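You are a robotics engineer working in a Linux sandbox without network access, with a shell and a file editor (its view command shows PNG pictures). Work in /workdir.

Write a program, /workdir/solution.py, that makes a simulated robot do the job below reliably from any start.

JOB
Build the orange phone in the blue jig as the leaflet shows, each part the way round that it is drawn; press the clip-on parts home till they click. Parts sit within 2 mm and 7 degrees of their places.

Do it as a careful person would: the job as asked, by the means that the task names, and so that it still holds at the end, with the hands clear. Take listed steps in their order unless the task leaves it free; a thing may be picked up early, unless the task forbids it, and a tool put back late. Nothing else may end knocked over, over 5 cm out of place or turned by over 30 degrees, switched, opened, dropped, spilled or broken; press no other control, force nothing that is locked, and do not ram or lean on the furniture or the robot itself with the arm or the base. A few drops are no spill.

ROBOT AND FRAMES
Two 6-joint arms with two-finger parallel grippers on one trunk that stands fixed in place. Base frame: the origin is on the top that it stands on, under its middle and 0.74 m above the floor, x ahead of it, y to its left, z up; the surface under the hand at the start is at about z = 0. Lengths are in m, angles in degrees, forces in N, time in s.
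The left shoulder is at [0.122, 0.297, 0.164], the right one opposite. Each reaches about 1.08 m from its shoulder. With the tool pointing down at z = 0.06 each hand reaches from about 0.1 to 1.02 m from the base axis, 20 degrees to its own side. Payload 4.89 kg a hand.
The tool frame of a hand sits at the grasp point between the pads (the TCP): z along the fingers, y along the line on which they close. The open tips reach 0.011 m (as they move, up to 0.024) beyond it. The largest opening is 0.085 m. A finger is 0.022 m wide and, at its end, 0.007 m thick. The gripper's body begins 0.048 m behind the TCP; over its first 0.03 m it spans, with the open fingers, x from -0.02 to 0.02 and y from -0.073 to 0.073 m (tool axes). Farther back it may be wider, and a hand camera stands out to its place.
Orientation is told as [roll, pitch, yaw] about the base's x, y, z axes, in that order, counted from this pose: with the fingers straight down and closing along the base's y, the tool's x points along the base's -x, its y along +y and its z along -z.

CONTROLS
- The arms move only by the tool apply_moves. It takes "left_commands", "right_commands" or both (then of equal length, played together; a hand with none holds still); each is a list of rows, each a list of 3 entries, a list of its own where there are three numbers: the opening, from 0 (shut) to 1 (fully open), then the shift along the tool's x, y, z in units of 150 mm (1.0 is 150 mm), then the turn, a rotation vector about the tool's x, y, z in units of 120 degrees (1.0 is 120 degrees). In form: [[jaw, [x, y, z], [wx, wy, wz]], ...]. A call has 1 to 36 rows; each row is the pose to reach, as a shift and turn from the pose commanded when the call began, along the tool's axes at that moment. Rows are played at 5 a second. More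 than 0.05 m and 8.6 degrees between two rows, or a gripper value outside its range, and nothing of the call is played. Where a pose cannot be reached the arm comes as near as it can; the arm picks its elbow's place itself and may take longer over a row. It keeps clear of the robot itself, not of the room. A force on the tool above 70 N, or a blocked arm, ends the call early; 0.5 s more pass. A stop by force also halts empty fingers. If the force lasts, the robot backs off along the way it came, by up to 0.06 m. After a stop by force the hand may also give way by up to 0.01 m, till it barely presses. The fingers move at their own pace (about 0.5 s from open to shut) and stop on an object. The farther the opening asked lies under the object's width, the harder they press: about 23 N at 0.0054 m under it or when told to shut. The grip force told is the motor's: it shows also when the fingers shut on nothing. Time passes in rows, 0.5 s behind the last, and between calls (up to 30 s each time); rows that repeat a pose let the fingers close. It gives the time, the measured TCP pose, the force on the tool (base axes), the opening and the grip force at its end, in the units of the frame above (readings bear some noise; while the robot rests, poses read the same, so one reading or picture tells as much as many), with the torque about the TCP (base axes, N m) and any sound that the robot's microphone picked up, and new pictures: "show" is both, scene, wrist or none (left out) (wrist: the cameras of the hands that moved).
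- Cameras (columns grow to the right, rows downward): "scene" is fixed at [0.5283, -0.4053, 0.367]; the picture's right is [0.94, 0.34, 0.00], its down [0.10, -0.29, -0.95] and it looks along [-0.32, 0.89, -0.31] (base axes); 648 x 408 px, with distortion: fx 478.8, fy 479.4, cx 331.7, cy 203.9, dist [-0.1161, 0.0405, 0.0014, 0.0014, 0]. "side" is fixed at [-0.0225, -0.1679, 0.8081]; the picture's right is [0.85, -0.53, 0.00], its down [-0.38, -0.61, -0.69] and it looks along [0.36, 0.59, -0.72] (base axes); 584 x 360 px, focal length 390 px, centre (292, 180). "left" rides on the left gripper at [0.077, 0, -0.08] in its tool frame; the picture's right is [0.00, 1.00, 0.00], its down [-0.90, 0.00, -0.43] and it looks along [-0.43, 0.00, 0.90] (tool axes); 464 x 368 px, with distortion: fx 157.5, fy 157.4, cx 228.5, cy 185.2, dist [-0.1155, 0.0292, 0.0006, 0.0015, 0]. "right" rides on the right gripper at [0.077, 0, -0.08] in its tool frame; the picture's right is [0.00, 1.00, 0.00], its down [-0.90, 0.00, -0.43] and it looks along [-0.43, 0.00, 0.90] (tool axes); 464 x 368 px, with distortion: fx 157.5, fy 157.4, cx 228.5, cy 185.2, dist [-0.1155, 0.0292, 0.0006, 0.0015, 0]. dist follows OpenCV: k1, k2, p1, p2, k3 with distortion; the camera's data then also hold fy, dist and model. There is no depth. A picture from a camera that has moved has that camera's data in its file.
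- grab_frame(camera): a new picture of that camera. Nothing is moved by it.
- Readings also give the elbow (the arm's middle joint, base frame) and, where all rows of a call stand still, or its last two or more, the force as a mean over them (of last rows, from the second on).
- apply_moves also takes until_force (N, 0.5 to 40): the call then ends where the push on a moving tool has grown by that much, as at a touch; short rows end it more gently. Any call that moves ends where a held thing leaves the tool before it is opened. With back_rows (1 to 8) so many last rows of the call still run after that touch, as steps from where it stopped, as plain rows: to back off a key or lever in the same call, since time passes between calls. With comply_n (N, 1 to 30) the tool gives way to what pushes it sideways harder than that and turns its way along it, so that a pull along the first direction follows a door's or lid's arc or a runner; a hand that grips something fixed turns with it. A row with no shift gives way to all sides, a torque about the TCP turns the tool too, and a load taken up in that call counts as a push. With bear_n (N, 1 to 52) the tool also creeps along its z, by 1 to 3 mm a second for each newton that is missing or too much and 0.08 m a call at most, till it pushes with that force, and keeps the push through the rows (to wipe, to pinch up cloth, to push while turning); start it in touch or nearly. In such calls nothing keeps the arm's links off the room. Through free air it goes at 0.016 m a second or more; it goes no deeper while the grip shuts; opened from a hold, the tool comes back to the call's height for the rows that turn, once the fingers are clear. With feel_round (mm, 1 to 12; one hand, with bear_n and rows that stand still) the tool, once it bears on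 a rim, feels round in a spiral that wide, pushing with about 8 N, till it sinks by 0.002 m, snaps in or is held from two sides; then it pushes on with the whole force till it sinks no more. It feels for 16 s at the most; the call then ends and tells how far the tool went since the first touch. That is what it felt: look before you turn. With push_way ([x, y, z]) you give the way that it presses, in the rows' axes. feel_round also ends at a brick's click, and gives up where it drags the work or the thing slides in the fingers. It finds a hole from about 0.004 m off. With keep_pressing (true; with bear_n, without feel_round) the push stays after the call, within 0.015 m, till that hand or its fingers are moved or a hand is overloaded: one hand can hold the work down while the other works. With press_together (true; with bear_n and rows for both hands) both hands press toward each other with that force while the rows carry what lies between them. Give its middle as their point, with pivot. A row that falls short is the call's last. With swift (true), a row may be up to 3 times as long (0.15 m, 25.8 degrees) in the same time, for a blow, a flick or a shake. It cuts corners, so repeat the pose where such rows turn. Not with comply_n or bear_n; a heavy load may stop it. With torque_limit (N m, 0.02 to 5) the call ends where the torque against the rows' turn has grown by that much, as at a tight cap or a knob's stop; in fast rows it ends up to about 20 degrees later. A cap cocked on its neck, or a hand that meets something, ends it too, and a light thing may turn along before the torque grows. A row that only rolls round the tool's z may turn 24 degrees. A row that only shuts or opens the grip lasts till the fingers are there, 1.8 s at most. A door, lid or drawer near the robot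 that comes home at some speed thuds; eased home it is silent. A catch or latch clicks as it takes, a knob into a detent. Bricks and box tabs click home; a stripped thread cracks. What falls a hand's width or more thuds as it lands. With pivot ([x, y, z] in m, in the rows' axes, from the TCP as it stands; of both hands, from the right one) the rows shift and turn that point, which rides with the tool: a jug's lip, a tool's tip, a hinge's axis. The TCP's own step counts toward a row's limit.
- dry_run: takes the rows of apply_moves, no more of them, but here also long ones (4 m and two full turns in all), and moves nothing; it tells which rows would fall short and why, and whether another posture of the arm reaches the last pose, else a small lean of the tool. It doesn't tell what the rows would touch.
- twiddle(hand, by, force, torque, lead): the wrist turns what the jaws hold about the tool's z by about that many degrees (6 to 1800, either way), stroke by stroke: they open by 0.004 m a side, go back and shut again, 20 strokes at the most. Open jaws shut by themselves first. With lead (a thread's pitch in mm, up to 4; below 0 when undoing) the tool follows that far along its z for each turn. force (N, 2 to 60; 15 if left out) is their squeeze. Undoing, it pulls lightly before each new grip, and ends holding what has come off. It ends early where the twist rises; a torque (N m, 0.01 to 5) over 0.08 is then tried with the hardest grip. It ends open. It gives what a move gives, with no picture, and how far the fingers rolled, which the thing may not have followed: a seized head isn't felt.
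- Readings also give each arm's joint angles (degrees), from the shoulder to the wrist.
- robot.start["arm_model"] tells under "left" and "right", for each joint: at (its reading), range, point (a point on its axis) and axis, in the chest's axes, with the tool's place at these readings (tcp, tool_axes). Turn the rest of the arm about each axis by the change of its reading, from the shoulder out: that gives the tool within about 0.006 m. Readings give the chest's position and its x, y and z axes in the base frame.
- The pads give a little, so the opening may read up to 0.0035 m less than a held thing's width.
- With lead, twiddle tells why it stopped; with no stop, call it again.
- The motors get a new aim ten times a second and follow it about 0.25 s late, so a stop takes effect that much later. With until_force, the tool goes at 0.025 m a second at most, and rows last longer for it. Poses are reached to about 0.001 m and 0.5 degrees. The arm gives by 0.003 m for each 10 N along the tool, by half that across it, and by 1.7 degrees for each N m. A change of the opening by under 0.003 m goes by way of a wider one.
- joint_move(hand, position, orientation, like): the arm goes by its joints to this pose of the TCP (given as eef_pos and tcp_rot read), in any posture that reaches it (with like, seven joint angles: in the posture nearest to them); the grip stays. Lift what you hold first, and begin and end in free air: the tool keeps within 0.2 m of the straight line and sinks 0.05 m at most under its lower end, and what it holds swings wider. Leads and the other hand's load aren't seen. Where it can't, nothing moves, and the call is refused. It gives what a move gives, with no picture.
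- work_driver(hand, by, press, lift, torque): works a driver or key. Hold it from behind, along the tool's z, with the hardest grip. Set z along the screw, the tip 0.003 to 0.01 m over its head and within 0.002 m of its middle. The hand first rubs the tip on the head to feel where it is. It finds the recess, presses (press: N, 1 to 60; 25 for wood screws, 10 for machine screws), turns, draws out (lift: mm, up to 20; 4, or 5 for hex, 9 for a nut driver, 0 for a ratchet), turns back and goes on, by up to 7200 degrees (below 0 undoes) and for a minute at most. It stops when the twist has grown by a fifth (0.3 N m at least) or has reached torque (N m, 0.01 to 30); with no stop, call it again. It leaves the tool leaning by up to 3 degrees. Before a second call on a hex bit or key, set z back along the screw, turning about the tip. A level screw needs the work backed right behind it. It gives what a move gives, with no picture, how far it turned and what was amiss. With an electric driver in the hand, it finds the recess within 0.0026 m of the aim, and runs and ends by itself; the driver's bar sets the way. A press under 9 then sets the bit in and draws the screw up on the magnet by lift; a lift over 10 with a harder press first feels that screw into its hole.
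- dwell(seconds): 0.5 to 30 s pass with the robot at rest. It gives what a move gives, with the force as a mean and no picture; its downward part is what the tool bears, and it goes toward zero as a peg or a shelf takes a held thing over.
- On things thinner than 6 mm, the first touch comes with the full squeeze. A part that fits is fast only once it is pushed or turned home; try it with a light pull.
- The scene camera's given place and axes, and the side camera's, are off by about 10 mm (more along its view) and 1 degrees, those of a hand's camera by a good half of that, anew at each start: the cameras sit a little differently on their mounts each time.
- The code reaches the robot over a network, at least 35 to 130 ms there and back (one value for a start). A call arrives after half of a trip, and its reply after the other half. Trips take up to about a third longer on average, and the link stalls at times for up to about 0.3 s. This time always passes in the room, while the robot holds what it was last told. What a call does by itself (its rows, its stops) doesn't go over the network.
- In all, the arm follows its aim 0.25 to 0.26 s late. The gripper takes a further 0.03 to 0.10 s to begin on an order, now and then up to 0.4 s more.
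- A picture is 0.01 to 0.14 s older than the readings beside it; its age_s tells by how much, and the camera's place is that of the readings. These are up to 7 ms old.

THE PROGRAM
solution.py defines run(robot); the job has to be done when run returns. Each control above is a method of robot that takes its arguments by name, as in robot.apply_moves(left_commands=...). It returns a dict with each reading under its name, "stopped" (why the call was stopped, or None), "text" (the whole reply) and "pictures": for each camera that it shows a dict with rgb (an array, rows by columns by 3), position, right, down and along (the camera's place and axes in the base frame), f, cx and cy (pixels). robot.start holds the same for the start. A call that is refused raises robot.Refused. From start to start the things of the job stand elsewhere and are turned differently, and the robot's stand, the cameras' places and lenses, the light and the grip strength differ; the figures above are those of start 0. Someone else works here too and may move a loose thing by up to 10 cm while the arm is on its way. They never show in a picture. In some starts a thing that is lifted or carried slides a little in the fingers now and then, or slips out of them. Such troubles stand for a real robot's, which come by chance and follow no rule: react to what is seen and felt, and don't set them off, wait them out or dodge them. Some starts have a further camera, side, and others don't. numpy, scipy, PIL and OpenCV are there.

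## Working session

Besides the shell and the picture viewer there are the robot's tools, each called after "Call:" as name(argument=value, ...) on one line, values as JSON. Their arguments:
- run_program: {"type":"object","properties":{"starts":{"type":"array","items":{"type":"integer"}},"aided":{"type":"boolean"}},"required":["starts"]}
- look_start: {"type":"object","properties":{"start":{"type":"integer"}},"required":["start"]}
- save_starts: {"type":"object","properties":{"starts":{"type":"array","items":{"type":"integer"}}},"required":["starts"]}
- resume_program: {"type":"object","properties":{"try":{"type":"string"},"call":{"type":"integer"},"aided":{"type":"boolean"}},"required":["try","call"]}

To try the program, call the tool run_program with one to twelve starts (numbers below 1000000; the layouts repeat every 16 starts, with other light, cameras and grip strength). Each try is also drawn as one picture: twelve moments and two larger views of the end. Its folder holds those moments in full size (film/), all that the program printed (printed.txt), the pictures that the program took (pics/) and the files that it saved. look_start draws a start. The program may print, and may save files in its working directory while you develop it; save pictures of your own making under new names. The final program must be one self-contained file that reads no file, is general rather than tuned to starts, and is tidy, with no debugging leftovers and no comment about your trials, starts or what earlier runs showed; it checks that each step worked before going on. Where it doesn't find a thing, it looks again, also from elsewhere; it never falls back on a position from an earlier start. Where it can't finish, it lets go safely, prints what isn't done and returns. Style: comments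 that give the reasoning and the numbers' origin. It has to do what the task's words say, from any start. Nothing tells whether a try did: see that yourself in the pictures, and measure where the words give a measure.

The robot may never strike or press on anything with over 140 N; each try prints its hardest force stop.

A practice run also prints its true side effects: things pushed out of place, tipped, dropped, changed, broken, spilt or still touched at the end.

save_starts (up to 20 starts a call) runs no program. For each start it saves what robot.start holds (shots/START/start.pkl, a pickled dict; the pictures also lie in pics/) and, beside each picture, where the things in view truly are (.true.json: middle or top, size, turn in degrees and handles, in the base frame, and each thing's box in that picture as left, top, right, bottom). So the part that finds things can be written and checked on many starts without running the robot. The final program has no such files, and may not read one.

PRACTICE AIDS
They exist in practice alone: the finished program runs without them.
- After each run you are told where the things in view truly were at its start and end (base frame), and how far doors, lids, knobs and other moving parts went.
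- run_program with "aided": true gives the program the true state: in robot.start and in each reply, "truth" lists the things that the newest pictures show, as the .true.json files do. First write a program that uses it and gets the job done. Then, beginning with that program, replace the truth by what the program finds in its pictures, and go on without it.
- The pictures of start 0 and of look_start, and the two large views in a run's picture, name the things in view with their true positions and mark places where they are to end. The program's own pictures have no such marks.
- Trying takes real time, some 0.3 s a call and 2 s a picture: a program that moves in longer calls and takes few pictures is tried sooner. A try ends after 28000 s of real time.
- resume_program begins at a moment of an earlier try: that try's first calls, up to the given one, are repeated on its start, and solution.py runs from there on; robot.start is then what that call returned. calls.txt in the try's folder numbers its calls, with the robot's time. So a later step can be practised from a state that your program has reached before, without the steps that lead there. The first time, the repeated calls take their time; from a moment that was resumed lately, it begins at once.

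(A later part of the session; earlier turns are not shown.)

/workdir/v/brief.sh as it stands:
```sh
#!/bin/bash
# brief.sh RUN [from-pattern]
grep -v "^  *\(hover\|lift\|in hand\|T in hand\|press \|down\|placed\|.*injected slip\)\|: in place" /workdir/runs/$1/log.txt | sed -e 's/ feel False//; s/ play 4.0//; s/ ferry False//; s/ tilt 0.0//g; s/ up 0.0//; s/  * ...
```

Call:
run_program(starts=[94,95,96,97,98,99,100,101,102,103,104,105], aided=true)

```text
start 94: the program ran to its end; ended at 1667 s after 1056 calls; force stops 0; side effects: none; picture: runs/045_start94/film.png
truly, at the start (base frame, m): phone frame middle [0.129, 0.715, 0.017], turned -86.0 degrees; earpiece middle [0.251, 0.013, 0.016], turned -68.0 degrees; selfie camera middle [0.364, 0.062, 0.016], turned -68.0 degrees; headphone jack middle [0.194, -0.012, 0.016], turned -68.0 degrees; loudspeaker middle [0.169, 0.045, 0.016], turned -63.0 degrees; vibration motor middle [0.283, 0.094, 0.015], turned -66.0 degrees; green main board middle [0.137, 0.588, 0.015], turned -85.0 degrees; blue port board middle [0.235, 0.55, 0.015], turned -90.0 degrees; teal battery middle [0.221, 0.759, 0.016], turned -82.0 degrees; fingerprint reader middle [0.307, 0.037, 0.015], turned -69.0 degrees; main camera middle [0.145, 0.102, 0.016], turned -68.0 degrees; wide camera middle [0.315, 0.176, 0.016], turned -65.0 degrees; square shield middle [0.202, 0.127, 0.015], turned -70.0 degrees; copper shield middle [0.34, 0.119, 0.015], turned -70.0 degrees; card reader middle [0.251, 0.531, 0.008], turned -42.0 degrees; orange link strip middle [0.328, 0.581, 0.013], turned -83.0 degrees
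truly, at the end (base frame, m): phone frame middle [0.33, 0.335, 0.02], turned -90.0 degrees; earpiece middle [0.331, 0.393, 0.022], turned -90.0 degrees; headphone jack middle [0.314, 0.392, 0.022], turned -90.0 degrees; loudspeaker middle [0.347, 0.281, 0.022], turned -90.0 degrees; teal battery middle [0.33, 0.318, 0.022], turned -90.0 degrees; fingerprint reader middle [0.331, 0.355, 0.031], turned -69.0 degrees; main camera middle [0.347, 0.375, 0.025], turned -92.0 degrees; square shield middle [0.337, 0.356, 0.024], turned -90.0 degrees; large bracket middle [0.33, 0.364, 0.025], turned -90.0 degrees; orange back cover middle [0.33, 0.335, 0.026], turned -90.0 degrees; camera bezel middle [0.339, 0.375, 0.034], turned -90.0 degrees; narrow parts board middle [0.255, 0.082, 0.007], turned -67.0 degrees; leaflet middle [0.577, 0.373, 0.133], turned -90.0 degrees; open pink phone middle [0.452, -0.37, 0.017], turned -86.0 degrees; green silicone pad middle [0.36, -0.37, 0.016], turned -91.0 degrees; long parts board middle [0.36, -0.37, 0.007], turned -90.0 degrees
  card reader: the left hand stays 5 mm short: stopped in row 2 (left hand): the force on the tool changed by as much as was asked; the commanded pose
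  card reader: the fingers stand 8.2 mm apart instead of 13.8
  card reader: no clear way for the left arm to [0.26 0.53 0.05]

The phone is built.

start 95: the program ran to its end; ended at 1540 s after 861 calls; force stops 0; side effects: none; picture: runs/045_start95/film.png
truly, at the start (base frame, m): phone frame middle [0.239, 0.245, 0.017], turned -84.0 degrees; earpiece middle [0.291, -0.425, 0.016], turned -67.0 degrees; selfie camera middle [0.403, -0.373, 0.016], turned -66.0 degrees; headphone jack middle [0.234, -0.451, 0.016], turned -66.0 degrees; loudspeaker middle [0.208, -0.394, 0.016], turned -62.0 degrees; vibration motor middle [0.321, -0.343, 0.015], turned -64.0 degrees; green main board middle [0.251, 0.119, 0.015], turned -83.0 degrees; blue port board middle [0.35, 0.083, 0.015], turned -88.0 degrees; teal battery middle [0.33, 0.292, 0.016], turned -81.0 degrees; fingerprint reader middle [0.347, -0.399, 0.015], turned -68.0 degrees; main camera middle [0.183, -0.338, 0.016], turned -67.0 degrees; wide camera middle [0.352, -0.261, 0.016], turned -64.0 degrees; square shield middle [0.239, -0.312, 0.015], turned -68.0 degrees; copper shield middle [0.378, -0.317, 0.015], turned -69.0 degrees; card reader middle [0.182, -0.082, 0.002], turned 146.0 degrees; orange link strip middle [0.442, 0.118, 0.013], turned -82.0 degrees
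truly, at the end (base frame, m): phone frame middle [0.33, -0.065, 0.02], turned -90.0 degrees; earpiece middle [0.33, -0.007, 0.022], turned -90.0 degrees; selfie camera middle [0.348, -0.007, 0.022], turned -90.0 degrees; headphone jack middle [0.313, -0.008, 0.022], turned -90.0 degrees; loudspeaker middle [0.347, -0.119, 0.023], turned -91.0 degrees; vibration motor middle [0.311, -0.119, 0.022], turned -64.0 degrees; green main board middle [0.331, -0.036, 0.023], turned -90.0 degrees; blue port board middle [0.327, -0.119, 0.023], turned -90.0 degrees; teal battery middle [0.33, -0.082, 0.022], turned -90.0 degrees; fingerprint reader middle [0.347, -0.399, 0.015], turned -68.0 degrees; main camera middle [0.347, -0.025, 0.025], turned -90.0 degrees; wide camera middle [0.331, -0.025, 0.025], turned -90.0 degrees; square shield middle [0.337, -0.044, 0.024], turned -90.0 degrees; copper shield middle [0.315, -0.028, 0.024], turned -91.0 degrees; card reader middle [0.321, -0.044, 0.024], turned 89.0 degrees; orange link strip middle [0.32, -0.082, 0.025], turned -84.0 degrees
  large bracket: its top feels +4.0 mm off its height
  the large bracket is not to be found
large bracket 1 FAILED
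Not done: large bracket, small bracket, fingerprint reader, back cover, camera cover

start 96: the program ran to its end; ended at 1576 s after 920 calls; force stops 0; side effects: none; picture: runs/045_start96/film.png
truly, at the start (base frame, m): phone frame middle [0.224, 0.846, 0.017], turned -97.0 degrees; earpiece middle [0.159, 0.139, 0.016], turned -126.0 degrees; selfie camera middle [0.26, 0.067, 0.016], turned -126.0 degrees; headphone jack middle [0.108, 0.175, 0.016], turned -126.0 degrees; loudspeaker middle [0.144, 0.225, 0.016], turned -121.0 degrees; vibration motor middle [0.245, 0.154, 0.015], turned -124.0 degrees; green main board middle [0.207, 0.72, 0.015], turned -96.0 degrees; blue port board middle [0.295, 0.663, 0.015], turned -102.0 degrees; teal battery middle [0.323, 0.871, 0.016], turned -94.0 degrees; fingerprint reader middle [0.21, 0.103, 0.015], turned -128.0 degrees; main camera middle [0.18, 0.276, 0.016], turned -127.0 degrees; wide camera middle [0.332, 0.169, 0.016], turned -124.0 degrees; square shield middle [0.231, 0.24, 0.015], turned -128.0 degrees; copper shield middle [0.296, 0.118, 0.015], turned -129.0 degrees; card reader middle [0.614, 0.176, 0.002], turned 17.0 degrees; orange link strip middle [0.392, 0.675, 0.013], turned -95.0 degrees
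truly, at the end (base frame, m): phone frame middle [0.33, 0.435, 0.02], turned -90.0 degrees; earpiece middle [0.33, 0.494, 0.022], turned -90.0 degrees; selfie camera middle [0.347, 0.494, 0.022], turned -90.0 degrees; headphone jack middle [0.313, 0.493, 0.022], turned -90.0 degrees; loudspeaker middle [0.347, 0.381, 0.022], turned -90.0 degrees; green main board middle [0.331, 0.465, 0.023], turned -90.0 degrees; teal battery middle [0.33, 0.418, 0.022], turned -90.0 degrees; fingerprint reader middle [0.33, 0.456, 0.031], turned -127.0 degrees; main camera middle [0.347, 0.475, 0.025], turned -180.0 degrees; square shield middle [0.337, 0.457, 0.024], turned -90.0 degrees; copper shield middle [0.315, 0.472, 0.024], turned -89.0 degrees; large bracket middle [0.33, 0.465, 0.025], turned -90.0 degrees; orange back cover middle [0.33, 0.435, 0.026], turned -90.0 degrees; camera bezel middle [0.339, 0.475, 0.034], turned -90.0 degrees; leaflet middle [0.578, 0.44, 0.133], turned -90.0 degrees; wide parts board middle [0.31, 0.772, 0.007], turned -98.0 degrees
  loudspeaker: the left arm cannot make way for the other

The phone is built.

start 97: the program ran to its end; ended at 1347 s after 906 calls; force stops 0; side effects: none; picture: runs/045_start97/film.png
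truly, at the start (base frame, m): phone frame middle [0.267, 0.404, 0.017], turned -88.0 degrees; earpiece middle [0.315, -0.236, 0.016], turned -73.0 degrees; selfie camera middle [0.433, -0.197, 0.016], turned -73.0 degrees; headphone jack middle [0.256, -0.255, 0.016], turned -73.0 degrees; loudspeaker middle [0.237, -0.196, 0.016], turned -68.0 degrees; vibration motor middle [0.355, -0.158, 0.015], turned -71.0 degrees; green main board middle [0.269, 0.277, 0.015], turned -87.0 degrees; blue port board middle [0.365, 0.234, 0.015], turned -93.0 degrees; teal battery middle [0.361, 0.444, 0.016], turned -85.0 degrees; fingerprint reader middle [0.374, -0.217, 0.015], turned -74.0 degrees; main camera middle [0.218, -0.138, 0.016], turned -73.0 degrees; wide camera middle [0.394, -0.079, 0.016], turned -70.0 degrees; square shield middle [0.276, -0.118, 0.015], turned -75.0 degrees; copper shield middle [0.414, -0.138, 0.015], turned -75.0 degrees; card reader middle [0.248, 0.17, 0.002], turned 82.0 degrees; orange link strip middle [0.46, 0.261, 0.013], turned -86.0 degrees
truly, at the end (base frame, m): phone frame middle [0.33, 0.085, 0.02], turned -90.0 degrees; loudspeaker middle [0.346, 0.03, 0.022], turned -90.0 degrees; green main board middle [0.33, 0.114, 0.023], turned -90.0 degrees; blue port board middle [0.327, 0.031, 0.023], turned -91.0 degrees; teal battery middle [0.33, 0.068, 0.022], turned -90.0 degrees; fingerprint reader middle [0.33, 0.105, 0.031], turned -76.0 degrees; main camera middle [0.347, 0.125, 0.025], turned -90.0 degrees; square shield middle [0.336, 0.106, 0.024], turned -91.0 degrees; orange link strip middle [0.32, 0.068, 0.025], turned -89.0 degrees; large bracket middle [0.33, 0.114, 0.025], turned -91.0 degrees; small bracket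 middle [0.33, 0.031, 0.024], turned 90.0 degrees; orange back cover middle [0.33, 0.085, 0.026], turned -90.0 degrees; camera bezel middle [0.338, 0.125, 0.034], turned -90.0 degrees; narrow parts board middle [0.325, -0.167, 0.007], turned -72.0 degrees; leaflet middle [0.619, 0.085, 0.133], turned -90.0 degrees; wide parts board middle [0.363, 0.344, 0.007], turned -89.0 degrees
  battery: the left arm was stopped on its way: stopped in row 12 (left hand): the held thing left the tool; the commanded pose is now the measured on
  battery: it is lost on the way up

The phone is built.

start 98: the program ran to its end; ended at 1421 s after 959 calls; force stops 0; side effects: none; picture: runs/045_start98/film.png
truly, at the start (base frame, m): phone frame middle [0.168, 0.226, 0.017], turned -82.0 degrees; earpiece middle [0.183, -0.318, 0.016], turned -96.0 degrees; selfie camera middle [0.306, -0.327, 0.016], turned -95.0 degrees; headphone jack middle [0.121, -0.313, 0.016], turned -95.0 degrees; loudspeaker middle [0.126, -0.251, 0.016], turned -90.0 degrees; vibration motor middle [0.249, -0.261, 0.015], turned -93.0 degrees; green main board middle [0.185, 0.1, 0.015], turned -81.0 degrees; blue port board middle [0.286, 0.069, 0.015], turned -86.0 degrees; teal battery middle [0.256, 0.277, 0.016], turned -78.0 degrees; fingerprint reader middle [0.245, -0.322, 0.015], turned -97.0 degrees; main camera middle [0.13, -0.189, 0.016], turned -96.0 degrees; wide camera middle [0.316, -0.203, 0.016], turned -93.0 degrees; square shield middle [0.192, -0.194, 0.015], turned -97.0 degrees; copper shield middle [0.311, -0.265, 0.015], turned -98.0 degrees; card reader middle [0.437, -0.356, 0.002], turned -113.0 degrees; orange link strip middle [0.376,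 0.107, 0.013], turned -79.0 degrees
truly, at the end (base frame, m): phone frame middle [0.33, -0.065, 0.02], turned -90.0 degrees; loudspeaker middle [0.346, -0.119, 0.022], turned -90.0 degrees; green main board middle [0.33, -0.035, 0.023], turned -90.0 degrees; blue port board middle [0.327, -0.119, 0.023], turned -89.0 degrees; teal battery middle [0.33, -0.082, 0.022], turned -90.0 degrees; fingerprint reader middle [0.33, -0.045, 0.031], turned -99.0 degrees; square shield middle [0.337, -0.043, 0.024], turned -89.0 degrees; orange link strip middle [0.32, -0.082, 0.025], turned -92.0 degrees; large bracket middle [0.33, -0.036, 0.025], turned -90.0 degrees; small bracket middle [0.33, -0.119, 0.024], turned 90.0 degrees; orange back cover middle [0.33, -0.065, 0.026], turned -90.0 degrees; camera bezel middle [0.339, -0.025, 0.034], turned -90.0 degrees; wide parts board middle [0.27, 0.178, 0.007], turned -82.0 degrees; leaflet middle [0.619, -0.065, 0.133], turned -90.0 degrees; narrow parts board middle [0.218, -0.258, 0.007], turned -94.0 degrees

The phone is built.

start 99: the program ran to its end; ended at 1329 s after 894 calls; force stops 0; side effects: none; picture: runs/045_start99/film.png
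truly, at the start (base frame, m): phone frame middle [0.247, 0.308, 0.017], turned -101.0 degrees; earpiece middle [0.322, -0.4, 0.016], turned -69.0 degrees; selfie camera middle [0.437, -0.354, 0.016], turned -69.0 degrees; headphone jack middle [0.265, -0.423, 0.016], turned -69.0 degrees; loudspeaker middle [0.242, -0.366, 0.016], turned -64.0 degrees; vibration motor middle [0.357, -0.319, 0.015], turned -67.0 degrees; green main board middle [0.223, 0.183, 0.015], turned -99.0 degrees; blue port board middle [0.308, 0.121, 0.015], turned -105.0 degrees; teal battery middle [0.348, 0.327, 0.016], turned -97.0 degrees; fingerprint reader middle [0.38, -0.377, 0.015], turned -70.0 degrees; main camera middle [0.219, -0.308, 0.016], turned -69.0 degrees; wide camera middle [0.391, -0.239, 0.016], turned -67.0 degrees; square shield middle [0.276, -0.285, 0.015], turned -71.0 degrees; copper shield middle [0.414, -0.296, 0.015], turned -72.0 degrees; card reader middle [0.234, -0.43, 0.008], turned 129.0 degrees; orange link strip middle [0.406, 0.128, 0.013], turned -98.0 degrees
truly, at the end (base frame, m): phone frame middle [0.33, -0.065, 0.02], turned -90.0 degrees; loudspeaker middle [0.347, -0.119, 0.022], turned -90.0 degrees; green main board middle [0.33, -0.035, 0.023], turned -90.0 degrees; blue port board middle [0.328, -0.119, 0.023], turned -90.0 degrees; teal battery middle [0.33, -0.082, 0.022], turned -90.0 degrees; fingerprint reader middle [0.33, -0.044, 0.031], turned -71.0 degrees; main camera middle [0.347, -0.025, 0.025], turned -89.0 degrees; wide camera middle [0.33, -0.025, 0.025], turned -90.0 degrees; square shield middle [0.337, -0.043, 0.024], turned -90.0 degrees; orange link strip middle [0.32, -0.082, 0.025], turned -88.0 degrees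; large bracket middle [0.33, -0.035, 0.025], turned -90.0 degrees; small bracket middle [0.33, -0.118, 0.024], turned -90.0 degrees; orange back cover middle [0.33, -0.065, 0.026], turned -90.0 degrees; camera bezel middle [0.339, -0.025, 0.034], turned -90.0 degrees; wide parts board middle [0.329, 0.229, 0.007], turned -101.0 degrees; leaflet middle [0.619, -0.122, 0.133], turned -92.0 degrees
  card reader: it does not show where it was seen

The phone is built.

start 100: the program ran to its end; ended at 1415 s after 956 calls; force stops 0; side effects: none; picture: runs/045_start100/film.png
truly, at the start (base frame, m): phone frame middle [0.218, 0.454, 0.017], turned -91.0 degrees; earpiece middle [0.176, -0.201, 0.016], turned -93.0 degrees; selfie camera middle [0.3, -0.205, 0.016], turned -93.0 degrees; headphone jack middle [0.114, -0.198, 0.016], turned -93.0 degrees; loudspeaker middle [0.117, -0.136, 0.016], turned -88.0 degrees; vibration motor middle [0.241, -0.141, 0.015], turned -91.0 degrees; green main board middle [0.215, 0.327, 0.015], turned -90.0 degrees; blue port board middle [0.309, 0.28, 0.015], turned -95.0 degrees; teal battery middle [0.313, 0.49, 0.016], turned -87.0 degrees; fingerprint reader middle [0.238, -0.203, 0.015], turned -95.0 degrees; main camera middle [0.119, -0.074, 0.016], turned -94.0 degrees; wide camera middle [0.305, -0.082, 0.016], turned -91.0 degrees; square shield middle [0.181, -0.077, 0.015], turned -95.0 degrees; copper shield middle [0.303, -0.143, 0.015], turned -96.0 degrees; card reader middle [0.133, 0.19, 0.002], turned 38.0 degrees; orange link strip middle [0.404, 0.303, 0.013], turned -89.0 degrees
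truly, at the end (base frame, m): teal battery middle [0.28, 0.118, 0.022], turned -90.0 degrees; fingerprint reader middle [0.28, 0.155, 0.031], turned -96.0 degrees; orange link strip middle [0.27, 0.118, 0.025], turned -89.0 degrees; large bracket middle [0.28, 0.164, 0.025], turned -90.0 degrees; small bracket middle [0.28, 0.081, 0.024], turned -90.0 degrees; orange back cover middle [0.28, 0.135, 0.026], turned -90.0 degrees; camera bezel middle [0.289, 0.175, 0.034], turned -91.0 degrees; narrow parts board middle [0.21, -0.14, 0.007], turned -92.0 degrees; leaflet middle [0.564, 0.15, 0.133], turned -89.0 degrees; wide parts board middle [0.311, 0.39, 0.007], turned -91.0 degrees
  loudspeaker: the fingers stand 10.9 mm apart instead of 16.6
  square shield: it does not show where it was seen
  card reader: it does not show where it was seen
  battery: the left arm was stopped on its way: stopped in row 10 (left hand): the held thing left the tool; the commanded pose is now the measured on

The phone is built.

start 101: the program ran to its end; ended at 1462 s after 1004 calls; force stops 0; side effects: none; picture: runs/045_start101/film.png
truly, at the start (base frame, m): phone frame middle [0.213, 0.458, 0.017], turned -90.0 degrees; selfie camera middle [0.307, -0.198, 0.016], turned -93.0 degrees; loudspeaker middle [0.124, -0.129, 0.016], turned -88.0 degrees; vibration motor middle [0.247, -0.133, 0.015], turned -91.0 degrees; green main board middle [0.213, 0.331, 0.015], turned -89.0 degrees; blue port board middle [0.308, 0.286, 0.015], turned -94.0 degrees; teal battery middle [0.308, 0.496, 0.016], turned -86.0 degrees; fingerprint reader middle [0.245, -0.195, 0.015], turned -95.0 degrees; main camera middle [0.126, -0.067, 0.016], turned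 -94.0 degrees; wide camera middle [0.312, -0.074, 0.016], turned -91.0 degrees; square shield middle [0.188, -0.069, 0.015], turned -95.0 degrees; copper shield middle [0.309, -0.136, 0.015], turned -96.0 degrees; orange link strip middle [0.403, 0.311, 0.013], turned -87.0 degrees; large bracket middle [0.405, 0.583, 0.005], turned 99.0 degrees; small bracket middle [0.386, 0.115, 0.005], turned -8.0 degrees; orange back cover middle [0.489, 0.401, 0.011], turned -172.0 degrees
truly, at the end (base frame, m): phone frame middle [0.28, 0.135, 0.02], turned -90.0 degrees; loudspeaker middle [0.297, 0.081, 0.022], turned -90.0 degrees; green main board middle [0.28, 0.164, 0.023], turned -90.0 degrees; blue port board middle [0.277, 0.081, 0.023], turned -91.0 degrees; teal battery middle [0.28, 0.118, 0.022], turned -90.0 degrees; fingerprint reader middle [0.281, 0.155, 0.031], turned -95.0 degrees; main camera middle [0.297, 0.175, 0.025], turned -90.0 degrees; square shield middle [0.287, 0.156, 0.024], turned -90.0 degrees; orange link strip middle [0.27, 0.118, 0.025], turned -89.0 degrees; large bracket middle [0.28, 0.164, 0.025], turned -90.0 degrees; small bracket middle [0.28, 0.081, 0.024], turned -89.0 degrees; orange back cover middle [0.28, 0.135, 0.026], turned -90.0 degrees; camera bezel middle [0.289, 0.175, 0.034], turned -90.0 degrees; wide parts board middle [0.308, 0.396, 0.007], turned -90.0 degrees; leaflet middle [0.569, 0.135, 0.133], turned -90.0 degrees; narrow parts board middle [0.216, -0.132, 0.007], turned -92.0 degrees
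  phone frame: there is no spot to set it down on
  square shield: it does not show where it was seen

The phone is built.

start 102: the program ran to its end; ended at 1346 s after 873 calls; force stops 0; side effects: none; picture: runs/045_start102/film.png
truly, at the start (base frame, m): phone frame middle [0.216, 0.386, 0.017], turned -89.0 degrees; earpiece middle [0.249, -0.24, 0.016], turned -103.0 degrees; selfie camera middle [0.37, -0.265, 0.016], turned -103.0 degrees; headphone jack middle [0.188, -0.227, 0.016], turned -103.0 degrees; loudspeaker middle [0.201, -0.167, 0.016], turned -98.0 degrees; vibration motor middle [0.322, -0.192, 0.015], turned -101.0 degrees; green main board middle [0.218, 0.259, 0.015], turned -87.0 degrees; blue port board middle [0.314, 0.216, 0.015], turned -93.0 degrees; teal battery middle [0.31, 0.425, 0.016], turned -85.0 degrees; fingerprint reader middle [0.309, -0.253, 0.015], turned -104.0 degrees; main camera middle [0.213, -0.106, 0.016], turned -103.0 degrees; wide camera middle [0.395, -0.144, 0.016], turned -100.0 degrees; square shield middle [0.274, -0.119, 0.015], turned -105.0 degrees; copper shield middle [0.383, -0.205, 0.015], turned -105.0 degrees; card reader middle [0.366, -0.236, 0.008], turned 15.0 degrees; orange link strip middle [0.409, 0.242, 0.013], turned -86.0 degrees
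truly, at the end (base frame, m): phone frame middle [0.28, 0.035, 0.02], turned -90.0 degrees; loudspeaker middle [0.297, -0.019, 0.022], turned -90.0 degrees; green main board middle [0.28, 0.065, 0.023], turned -90.0 degrees; blue port board middle [0.277, -0.019, 0.023], turned -90.0 degrees; teal battery middle [0.281, 0.018, 0.022], turned -90.0 degrees; fingerprint reader middle [0.281, 0.055, 0.031], turned -103.0 degrees; main camera middle [0.297, 0.075, 0.025], turned -90.0 degrees; square shield middle [0.287, 0.057, 0.024], turned -90.0 degrees; orange link strip middle [0.27, 0.018, 0.025], turned -89.0 degrees; large bracket middle [0.28, 0.064, 0.025], turned -90.0 degrees; small bracket middle [0.28, -0.019, 0.024], turned -90.0 degrees; orange back cover middle [0.28, 0.035, 0.026], turned -90.0 degrees; camera bezel middle [0.289, 0.075, 0.034], turned -90.0 degrees; narrow parts board middle [0.292, -0.186, 0.007], turned -102.0 degrees; leaflet middle [0.573, 0.131, 0.133], turned -90.0 degrees; wide parts board middle [0.312, 0.326, 0.007], turned -89.0 degrees
  phone frame: it does not show where it was seen
  copper shield: the right arm was stopped on its way: stopped in row 10 (right hand): the held thing left the tool; the commanded pose is now the mea
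  copper shield: it does not show where it was seen
  copper shield: it is lost on the way up

The phone is built.

start 103: the program ran to its end; ended at 1570 s after 962 calls; force stops 0; side effects: none; picture: runs/045_start103/film.png
truly, at the start (base frame, m): phone frame middle [0.179, 0.671, 0.017], turned -73.0 degrees; earpiece middle [0.221, 0.038, 0.016], turned -76.0 degrees; selfie camera middle [0.341, 0.07, 0.016], turned -76.0 degrees; headphone jack middle [0.161, 0.022, 0.016], turned -76.0 degrees; loudspeaker middle [0.145, 0.082, 0.016], turned -71.0 degrees; vibration motor middle [0.265, 0.114, 0.015], turned -74.0 degrees; green main board middle [0.215, 0.549, 0.015], turned -72.0 degrees; blue port board middle [0.318, 0.533, 0.015], turned -78.0 degrees; teal battery middle [0.259, 0.734, 0.016], turned -70.0 degrees; fingerprint reader middle [0.281, 0.054, 0.015], turned -77.0 degrees; main camera middle [0.129, 0.142, 0.016], turned -76.0 degrees; wide camera middle [0.309, 0.19, 0.016], turned -74.0 degrees; square shield middle [0.189, 0.158, 0.015], turned -78.0 degrees; copper shield middle [0.325, 0.13, 0.015], turned -79.0 degrees; card reader middle [0.144, 0.292, 0.002], turned -38.0 degrees; orange link strip middle [0.403, 0.583, 0.013], turned -71.0 degrees
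truly, at the end (base frame, m): phone frame middle [0.33, 0.335, 0.02], turned -90.0 degrees; earpiece middle [0.33, 0.394, 0.022], turned -90.0 degrees; headphone jack middle [0.313, 0.393, 0.022], turned -90.0 degrees; loudspeaker middle [0.347, 0.281, 0.022], turned -90.0 degrees; teal battery middle [0.33, 0.318, 0.022], turned -90.0 degrees; fingerprint reader middle [0.33, 0.356, 0.031], turned -77.0 degrees; main camera middle [0.347, 0.376, 0.025], turned -90.0 degrees; square shield middle [0.337, 0.357, 0.024], turned -90.0 degrees; orange link strip middle [0.32, 0.318, 0.025], turned -89.0 degrees; large bracket middle [0.33, 0.365, 0.025], turned -90.0 degrees; small bracket middle [0.33, 0.282, 0.024], turned -90.0 degrees; orange back cover middle [0.33, 0.335, 0.026], turned -90.0 degrees; camera bezel middle [0.339, 0.375, 0.034], turned -90.0 degrees; narrow parts board middle [0.235, 0.106, 0.007], turned -75.0 degrees; green silicone pad middle [0.36, -0.37, 0.016], turned -91.0 degrees; new screen middle [0.268, -0.37, 0.015], turned -91.0 degrees

The phone is built.

start 104: the program ran to its end; ended at 1562 s after 956 calls; force stops 0; side effects: none; picture: runs/045_start104/film.png
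truly, at the start (base frame, m): phone frame middle [0.259, 0.294, 0.017], turned -93.0 degrees; earpiece middle [0.282, -0.388, 0.016], turned -106.0 degrees; selfie camera middle [0.402, -0.419, 0.016], turned -106.0 degrees; headphone jack middle [0.222, -0.372, 0.016], turned -105.0 degrees; loudspeaker middle [0.237, -0.312, 0.016], turned -101.0 degrees; vibration motor middle [0.357, -0.343, 0.015], turned -103.0 degrees; green main board middle [0.253, 0.167, 0.015], turned -92.0 degrees; blue port board middle [0.345, 0.118, 0.015], turned -97.0 degrees; teal battery middle [0.356, 0.327, 0.016], turned -89.0 degrees; fingerprint reader middle [0.342, -0.403, 0.015], turned -107.0 degrees; main camera middle [0.253, -0.252, 0.016], turned -106.0 degrees; wide camera middle [0.433, -0.299, 0.016], turned -103.0 degrees; square shield middle [0.313, -0.268, 0.015], turned -107.0 degrees; copper shield middle [0.417, -0.359, 0.015], turned -108.0 degrees; card reader middle [0.463, -0.189, 0.002], turned -56.0 degrees; orange link strip middle [0.441, 0.138, 0.013], turned -90.0 degrees
truly, at the end (base frame, m): loudspeaker middle [0.347, -0.119, 0.022], turned -90.0 degrees; teal battery middle [0.33, -0.082, 0.022], turned -90.0 degrees; fingerprint reader middle [0.33, -0.045, 0.031], turned -106.0 degrees; main camera middle [0.347, -0.025, 0.025], turned -90.0 degrees; wide camera middle [0.331, -0.026, 0.025], turned -90.0 degrees; square shield middle [0.337, -0.044, 0.024], turned -90.0 degrees; orange link strip middle [0.32, -0.082, 0.025], turned -89.0 degrees; large bracket middle [0.33, -0.036, 0.025], turned -90.0 degrees; small bracket middle [0.33, -0.119, 0.024], turned 90.0 degrees; orange back cover middle [0.33, -0.065, 0.026], turned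 -90.0 degrees; camera bezel middle [0.339, -0.025, 0.034], turned -90.0 degrees; wide parts board middle [0.354, 0.227, 0.007], turned -93.0 degrees; narrow parts board middle [0.327, -0.335, 0.007], turned -104.0 degrees; leaflet middle [0.62, -0.101, 0.133], turned -91.0 degrees
  phone frame: the right arm was stopped on its way: stopped in row 8 (right hand): the held thing left the tool; the commanded pose is now the measur
  copper shield: the fingers stand 0.2 mm apart instead of 9.8

The phone is built.

start 105: the program ran to its end; ended at 1344 s after 919 calls; force stops 0; side effects: none; picture: runs/045_start105/film.png
truly, at the start (base frame, m): phone frame middle [0.18, 0.311, 0.017], turned -87.0 degrees; earpiece middle [0.335, -0.345, 0.016], turned -91.0 degrees; selfie camera middle [0.459, -0.344, 0.016], turned -91.0 degrees; headphone jack middle [0.273, -0.345, 0.016], turned -90.0 degrees; loudspeaker middle [0.273, -0.283, 0.016], turned -86.0 degrees; vibration motor middle [0.397, -0.282, 0.015], turned -88.0 degrees; green main board middle [0.185, 0.184, 0.015], turned -86.0 degrees; blue port board middle [0.282, 0.143, 0.015], turned -92.0 degrees; teal battery middle [0.273, 0.353, 0.016], turned -84.0 degrees; fingerprint reader middle [0.397, -0.344, 0.015], turned -92.0 degrees; main camera middle [0.272, -0.221, 0.016], turned -91.0 degrees; wide camera middle [0.458, -0.22, 0.016], turned -88.0 degrees; square shield middle [0.334, -0.221, 0.015], turned -92.0 degrees; copper shield middle [0.459, -0.282, 0.015], turned -93.0 degrees; card reader middle [0.147, -0.117, 0.002], turned 81.0 degrees; orange link strip middle [0.376, 0.172, 0.013], turned -85.0 degrees
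truly, at the end (base frame, m): phone frame middle [0.33, -0.065, 0.02], turned -90.0 degrees; loudspeaker middle [0.347, -0.119, 0.022], turned -90.0 degrees; vibration motor middle [0.311, -0.119, 0.022], turned -88.0 degrees; green main board middle [0.331, -0.035, 0.023], turned -90.0 degrees; blue port board middle [0.327, -0.119, 0.023], turned -90.0 degrees; teal battery middle [0.33, -0.082, 0.022], turned -90.0 degrees; fingerprint reader middle [0.33, -0.044, 0.031], turned -93.0 degrees; square shield middle [0.337, -0.043, 0.024], turned -90.0 degrees; copper shield middle [0.315, -0.028, 0.024], turned -89.0 degrees; orange link strip middle [0.32, -0.082, 0.025], turned -89.0 degrees; large bracket middle [0.33, -0.035, 0.025], turned -90.0 degrees; small bracket middle [0.33, -0.118, 0.024], turned 90.0 degrees; orange back cover middle [0.33, -0.065, 0.026], turned -90.0 degrees; camera bezel middle [0.339, -0.025, 0.034], turned -90.0 degrees; narrow parts board middle [0.366, -0.282, 0.007], turned -89.0 degrees; leaflet middle [0.615, -0.095, 0.133], turned -88.0 degrees
  square shield: it does not show where it was seen

The phone is built.
```

```bash
cd /workdir && ls && cat build.sh && v/brief.sh 045_start95 | tail -80
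```

```text
__pycache__
ba0.py
base.py
build.sh
dev.py
devwrap.py
e_dry.py
e_grip.py
e_main.py
e_mech.py
e_roll.py
e_survey.py
e_thin.py
exp.py
fake.py
geo.py
jigs.pkl
leaf.py
leaf2.py
lib.py
models0.py
ortho0.py
pics
pos9.pkl
runs
shapefit.py
shots
solution.py
src
start0
truth_util.py
v
x_drop.py
x_res.py
#!/bin/bash
# build.sh [extra files]: solution.py = src + extras;  build.sh final: src without the lines that end in #D
cd /workdir
if [ "$1" = final ]; then cat src/[0-9]*.py | grep -v '#D$' > solution.py; else cat src/[0-9]*.py "$@" > solution.py; fi
python3 -m py_compile solution.py
== loudspeaker: call 309 t 558 cpu 47
 T lies [251. 119. 15.] yaw -83 tilt 0 z [0.013, 0.016]  jig [-183. -80.] call 315
 right seen [0: [251.6 119.5 12.6] -83 0.83 0.79]
 grip s0 c90 l0>0 tips -2.5 short 0.8 cost -3.5 right: w 0
 T placed [-0.5 0. -2. ] yaw 0 tilt 0
== main board: call 337 t 600 cpu 49
 T lies [350. 83. 15.] yaw -88 tilt 0 z [0.013, 0.018]  jig [-148. 19.] call 343
 right seen [0: [350.6 83.7 12.6] -89 0.78 0.75]
 grip s0 c0 l-12>-12 tips -2.4 short 0.9 cost -2.6 right: w 0.1
 T placed [-0. -0. -2.] yaw 0 tilt 0
== port board: call 383 t 661 cpu 50
 T lies [ 352. -261. 16.] yaw -64 tilt 0 z [0.013, 0.019]  jig [196. 23.] call 389
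 right seen [0: [ 351.5 -260.4 12.6] 26 0.79 0.68]
 grip s0 c270 l0>0 tips 0.6 short 1.2 cost -3.3 right: w 0.2
 T placed [-1. 1. 0.8] yaw 0 tilt 0
== wide camera: call 417 t 707 cpu 52
 looking from elsewhere: no clear way for the left arm to [ 0.25 -0.38 0.07]
 looking from elsewhere: no clear way for the left arm to [ 0.25 -0.38 0.07]
 T lies [ 183. -338. 16.] yaw -67 tilt 0 z [0.013, 0.019]  jig [ 274. -146.] call 426
 left seen [0: [ 182.6 -338.7 12.5] 24 0.88 0.87]
 grip s0 c0 l-22>-22 tips 0.6 short 2.3 cost 2.9 ferry True left: w 0.5
 change 0.16 median 0.03 at [327. -17. 24.]
 T lies [425. -64. 3.] yaw -46 tilt 0 z [0, 0.006]  jig [-1. 95.] call 457
 right seen
 T lies [425. -64. 3.] yaw -46 tilt 0 z [0, 0.006]  jig [-1. 95.] call 461
 right seen [0: [425.5 -63.1 -0.2] 44 0.87 0.88]
 grip s0 c180 l0>0 tips 0.6 short 2.2 cost -2.7 right: w 0.2
 T placed [0. 0.5 0.8] yaw 0 tilt 0
== main camera: call 494 t 834 cpu 63
 T lies [ 239. -312. 15.] yaw -68 tilt 0 z [0.013, 0.017]  jig [248. -90.] call 502
 left seen
 T lies [ 239. -312. 15.] yaw -68 tilt 0 z [0.013, 0.017]  jig [248. -90.] call 507
 left seen
 T lies [ 239. -312. 15.] yaw -68 tilt 0 z [0.013, 0.017]  jig [248. -90.] call 518
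 left seen
 T lies [ 239. -312. 15.] yaw -68 tilt 0 z [0.013, 0.017]  jig [248. -90.] call 523
 right seen
 T lies [ 239. -312. 15.] yaw -68 tilt 0 z [0.013, 0.017]  jig [248. -90.] call 529
 left seen [0: [ 238.8 -312.9 12.5] 22 0.69 0.67]
 grip s0 c90 l0>0 tips 0.6 short 1.2 cost -2.6 left: w 0.4
 T placed [-0.5 0.5 -0.2] yaw 0 tilt 0
== square shield: call 557 t 956 cpu 70
 T lies [182. -82. 2.] yaw 146 tilt 0 z [0, 0.004]  jig [ 18. -148.] call 563
 left seen [0: [181.5 -82.5 -0.3] 147 0.84 0.87]
 grip s0 c0 l0>0 tips 0.6 short 1.2 cost -2.6 left: w 0.3
 T placed [ 0. 0.5 -2.2] yaw 179 tilt 0
== card reader: call 591 t 1001 cpu 72
 T lies [ 378. -317. 15.] yaw -69 tilt 0 z [0.013, 0.017]  jig [252. 49.] call 597
 right seen [0: [ 377.6 -316.5 12.6] 112 0.53 0.58]
 grip s0 c180 l0>0 tips 0.6 short 2.3 cost -1.9 right: w 0.3
 T placed [ 0. -0. -2.2] yaw -1 tilt 0
== copper shield: call 621 t 1050 cpu 74
 T lies [330. 292. 16.] yaw -81 tilt 0 z [0.013, 0.018]  jig [-357. -2.] call 627
 left seen [0: [329.7 291.5 12.5] -81 0.88 0.89]
 grip s0 c90 l0>0 tips 0.6 short 0 cost -4.3 left: w 0.6
 T placed [ 0. 1. -1.3] yaw 0 tilt 0
== battery: call 655 t 1100 cpu 76
 T lies [442. 118. 13.] yaw -82 tilt 0 z [0.012, 0.014]  jig [-183. 111.] call 661
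 left seen [0: [442.4 116.7 11.5] 98 0.51 0.65]
 grip s0 c0 l0>0 tips -1.6 short 4.9 cost -1.1 left: w 0.7
 T placed [ 0.3 0.5 -1.6] yaw 6 tilt 0
== link strip: call 694 t 1160 cpu 80
 left seen [0: [264. -99.8 3.5] 165 tilt 8 0.80 0.71]
 grip s0 c90 l-12>-12 tips 2.8 short 0 cost -1.8 left: w -0.2
 large bracket: its top feels +4 mm off its height
 change 0.35 median 0.08 at [268. -93. 23.]
 left seen
 left seen
 right seen
 right seen
 right seen
 right seen
 right seen
 right seen
 right seen
 left seen
 right seen
 the large bracket is not to be found
== large bracket: call 859 t 1530 cpu 193
Not done: large bracket, small bracket, fingerprint reader, back cover, camera cover
```

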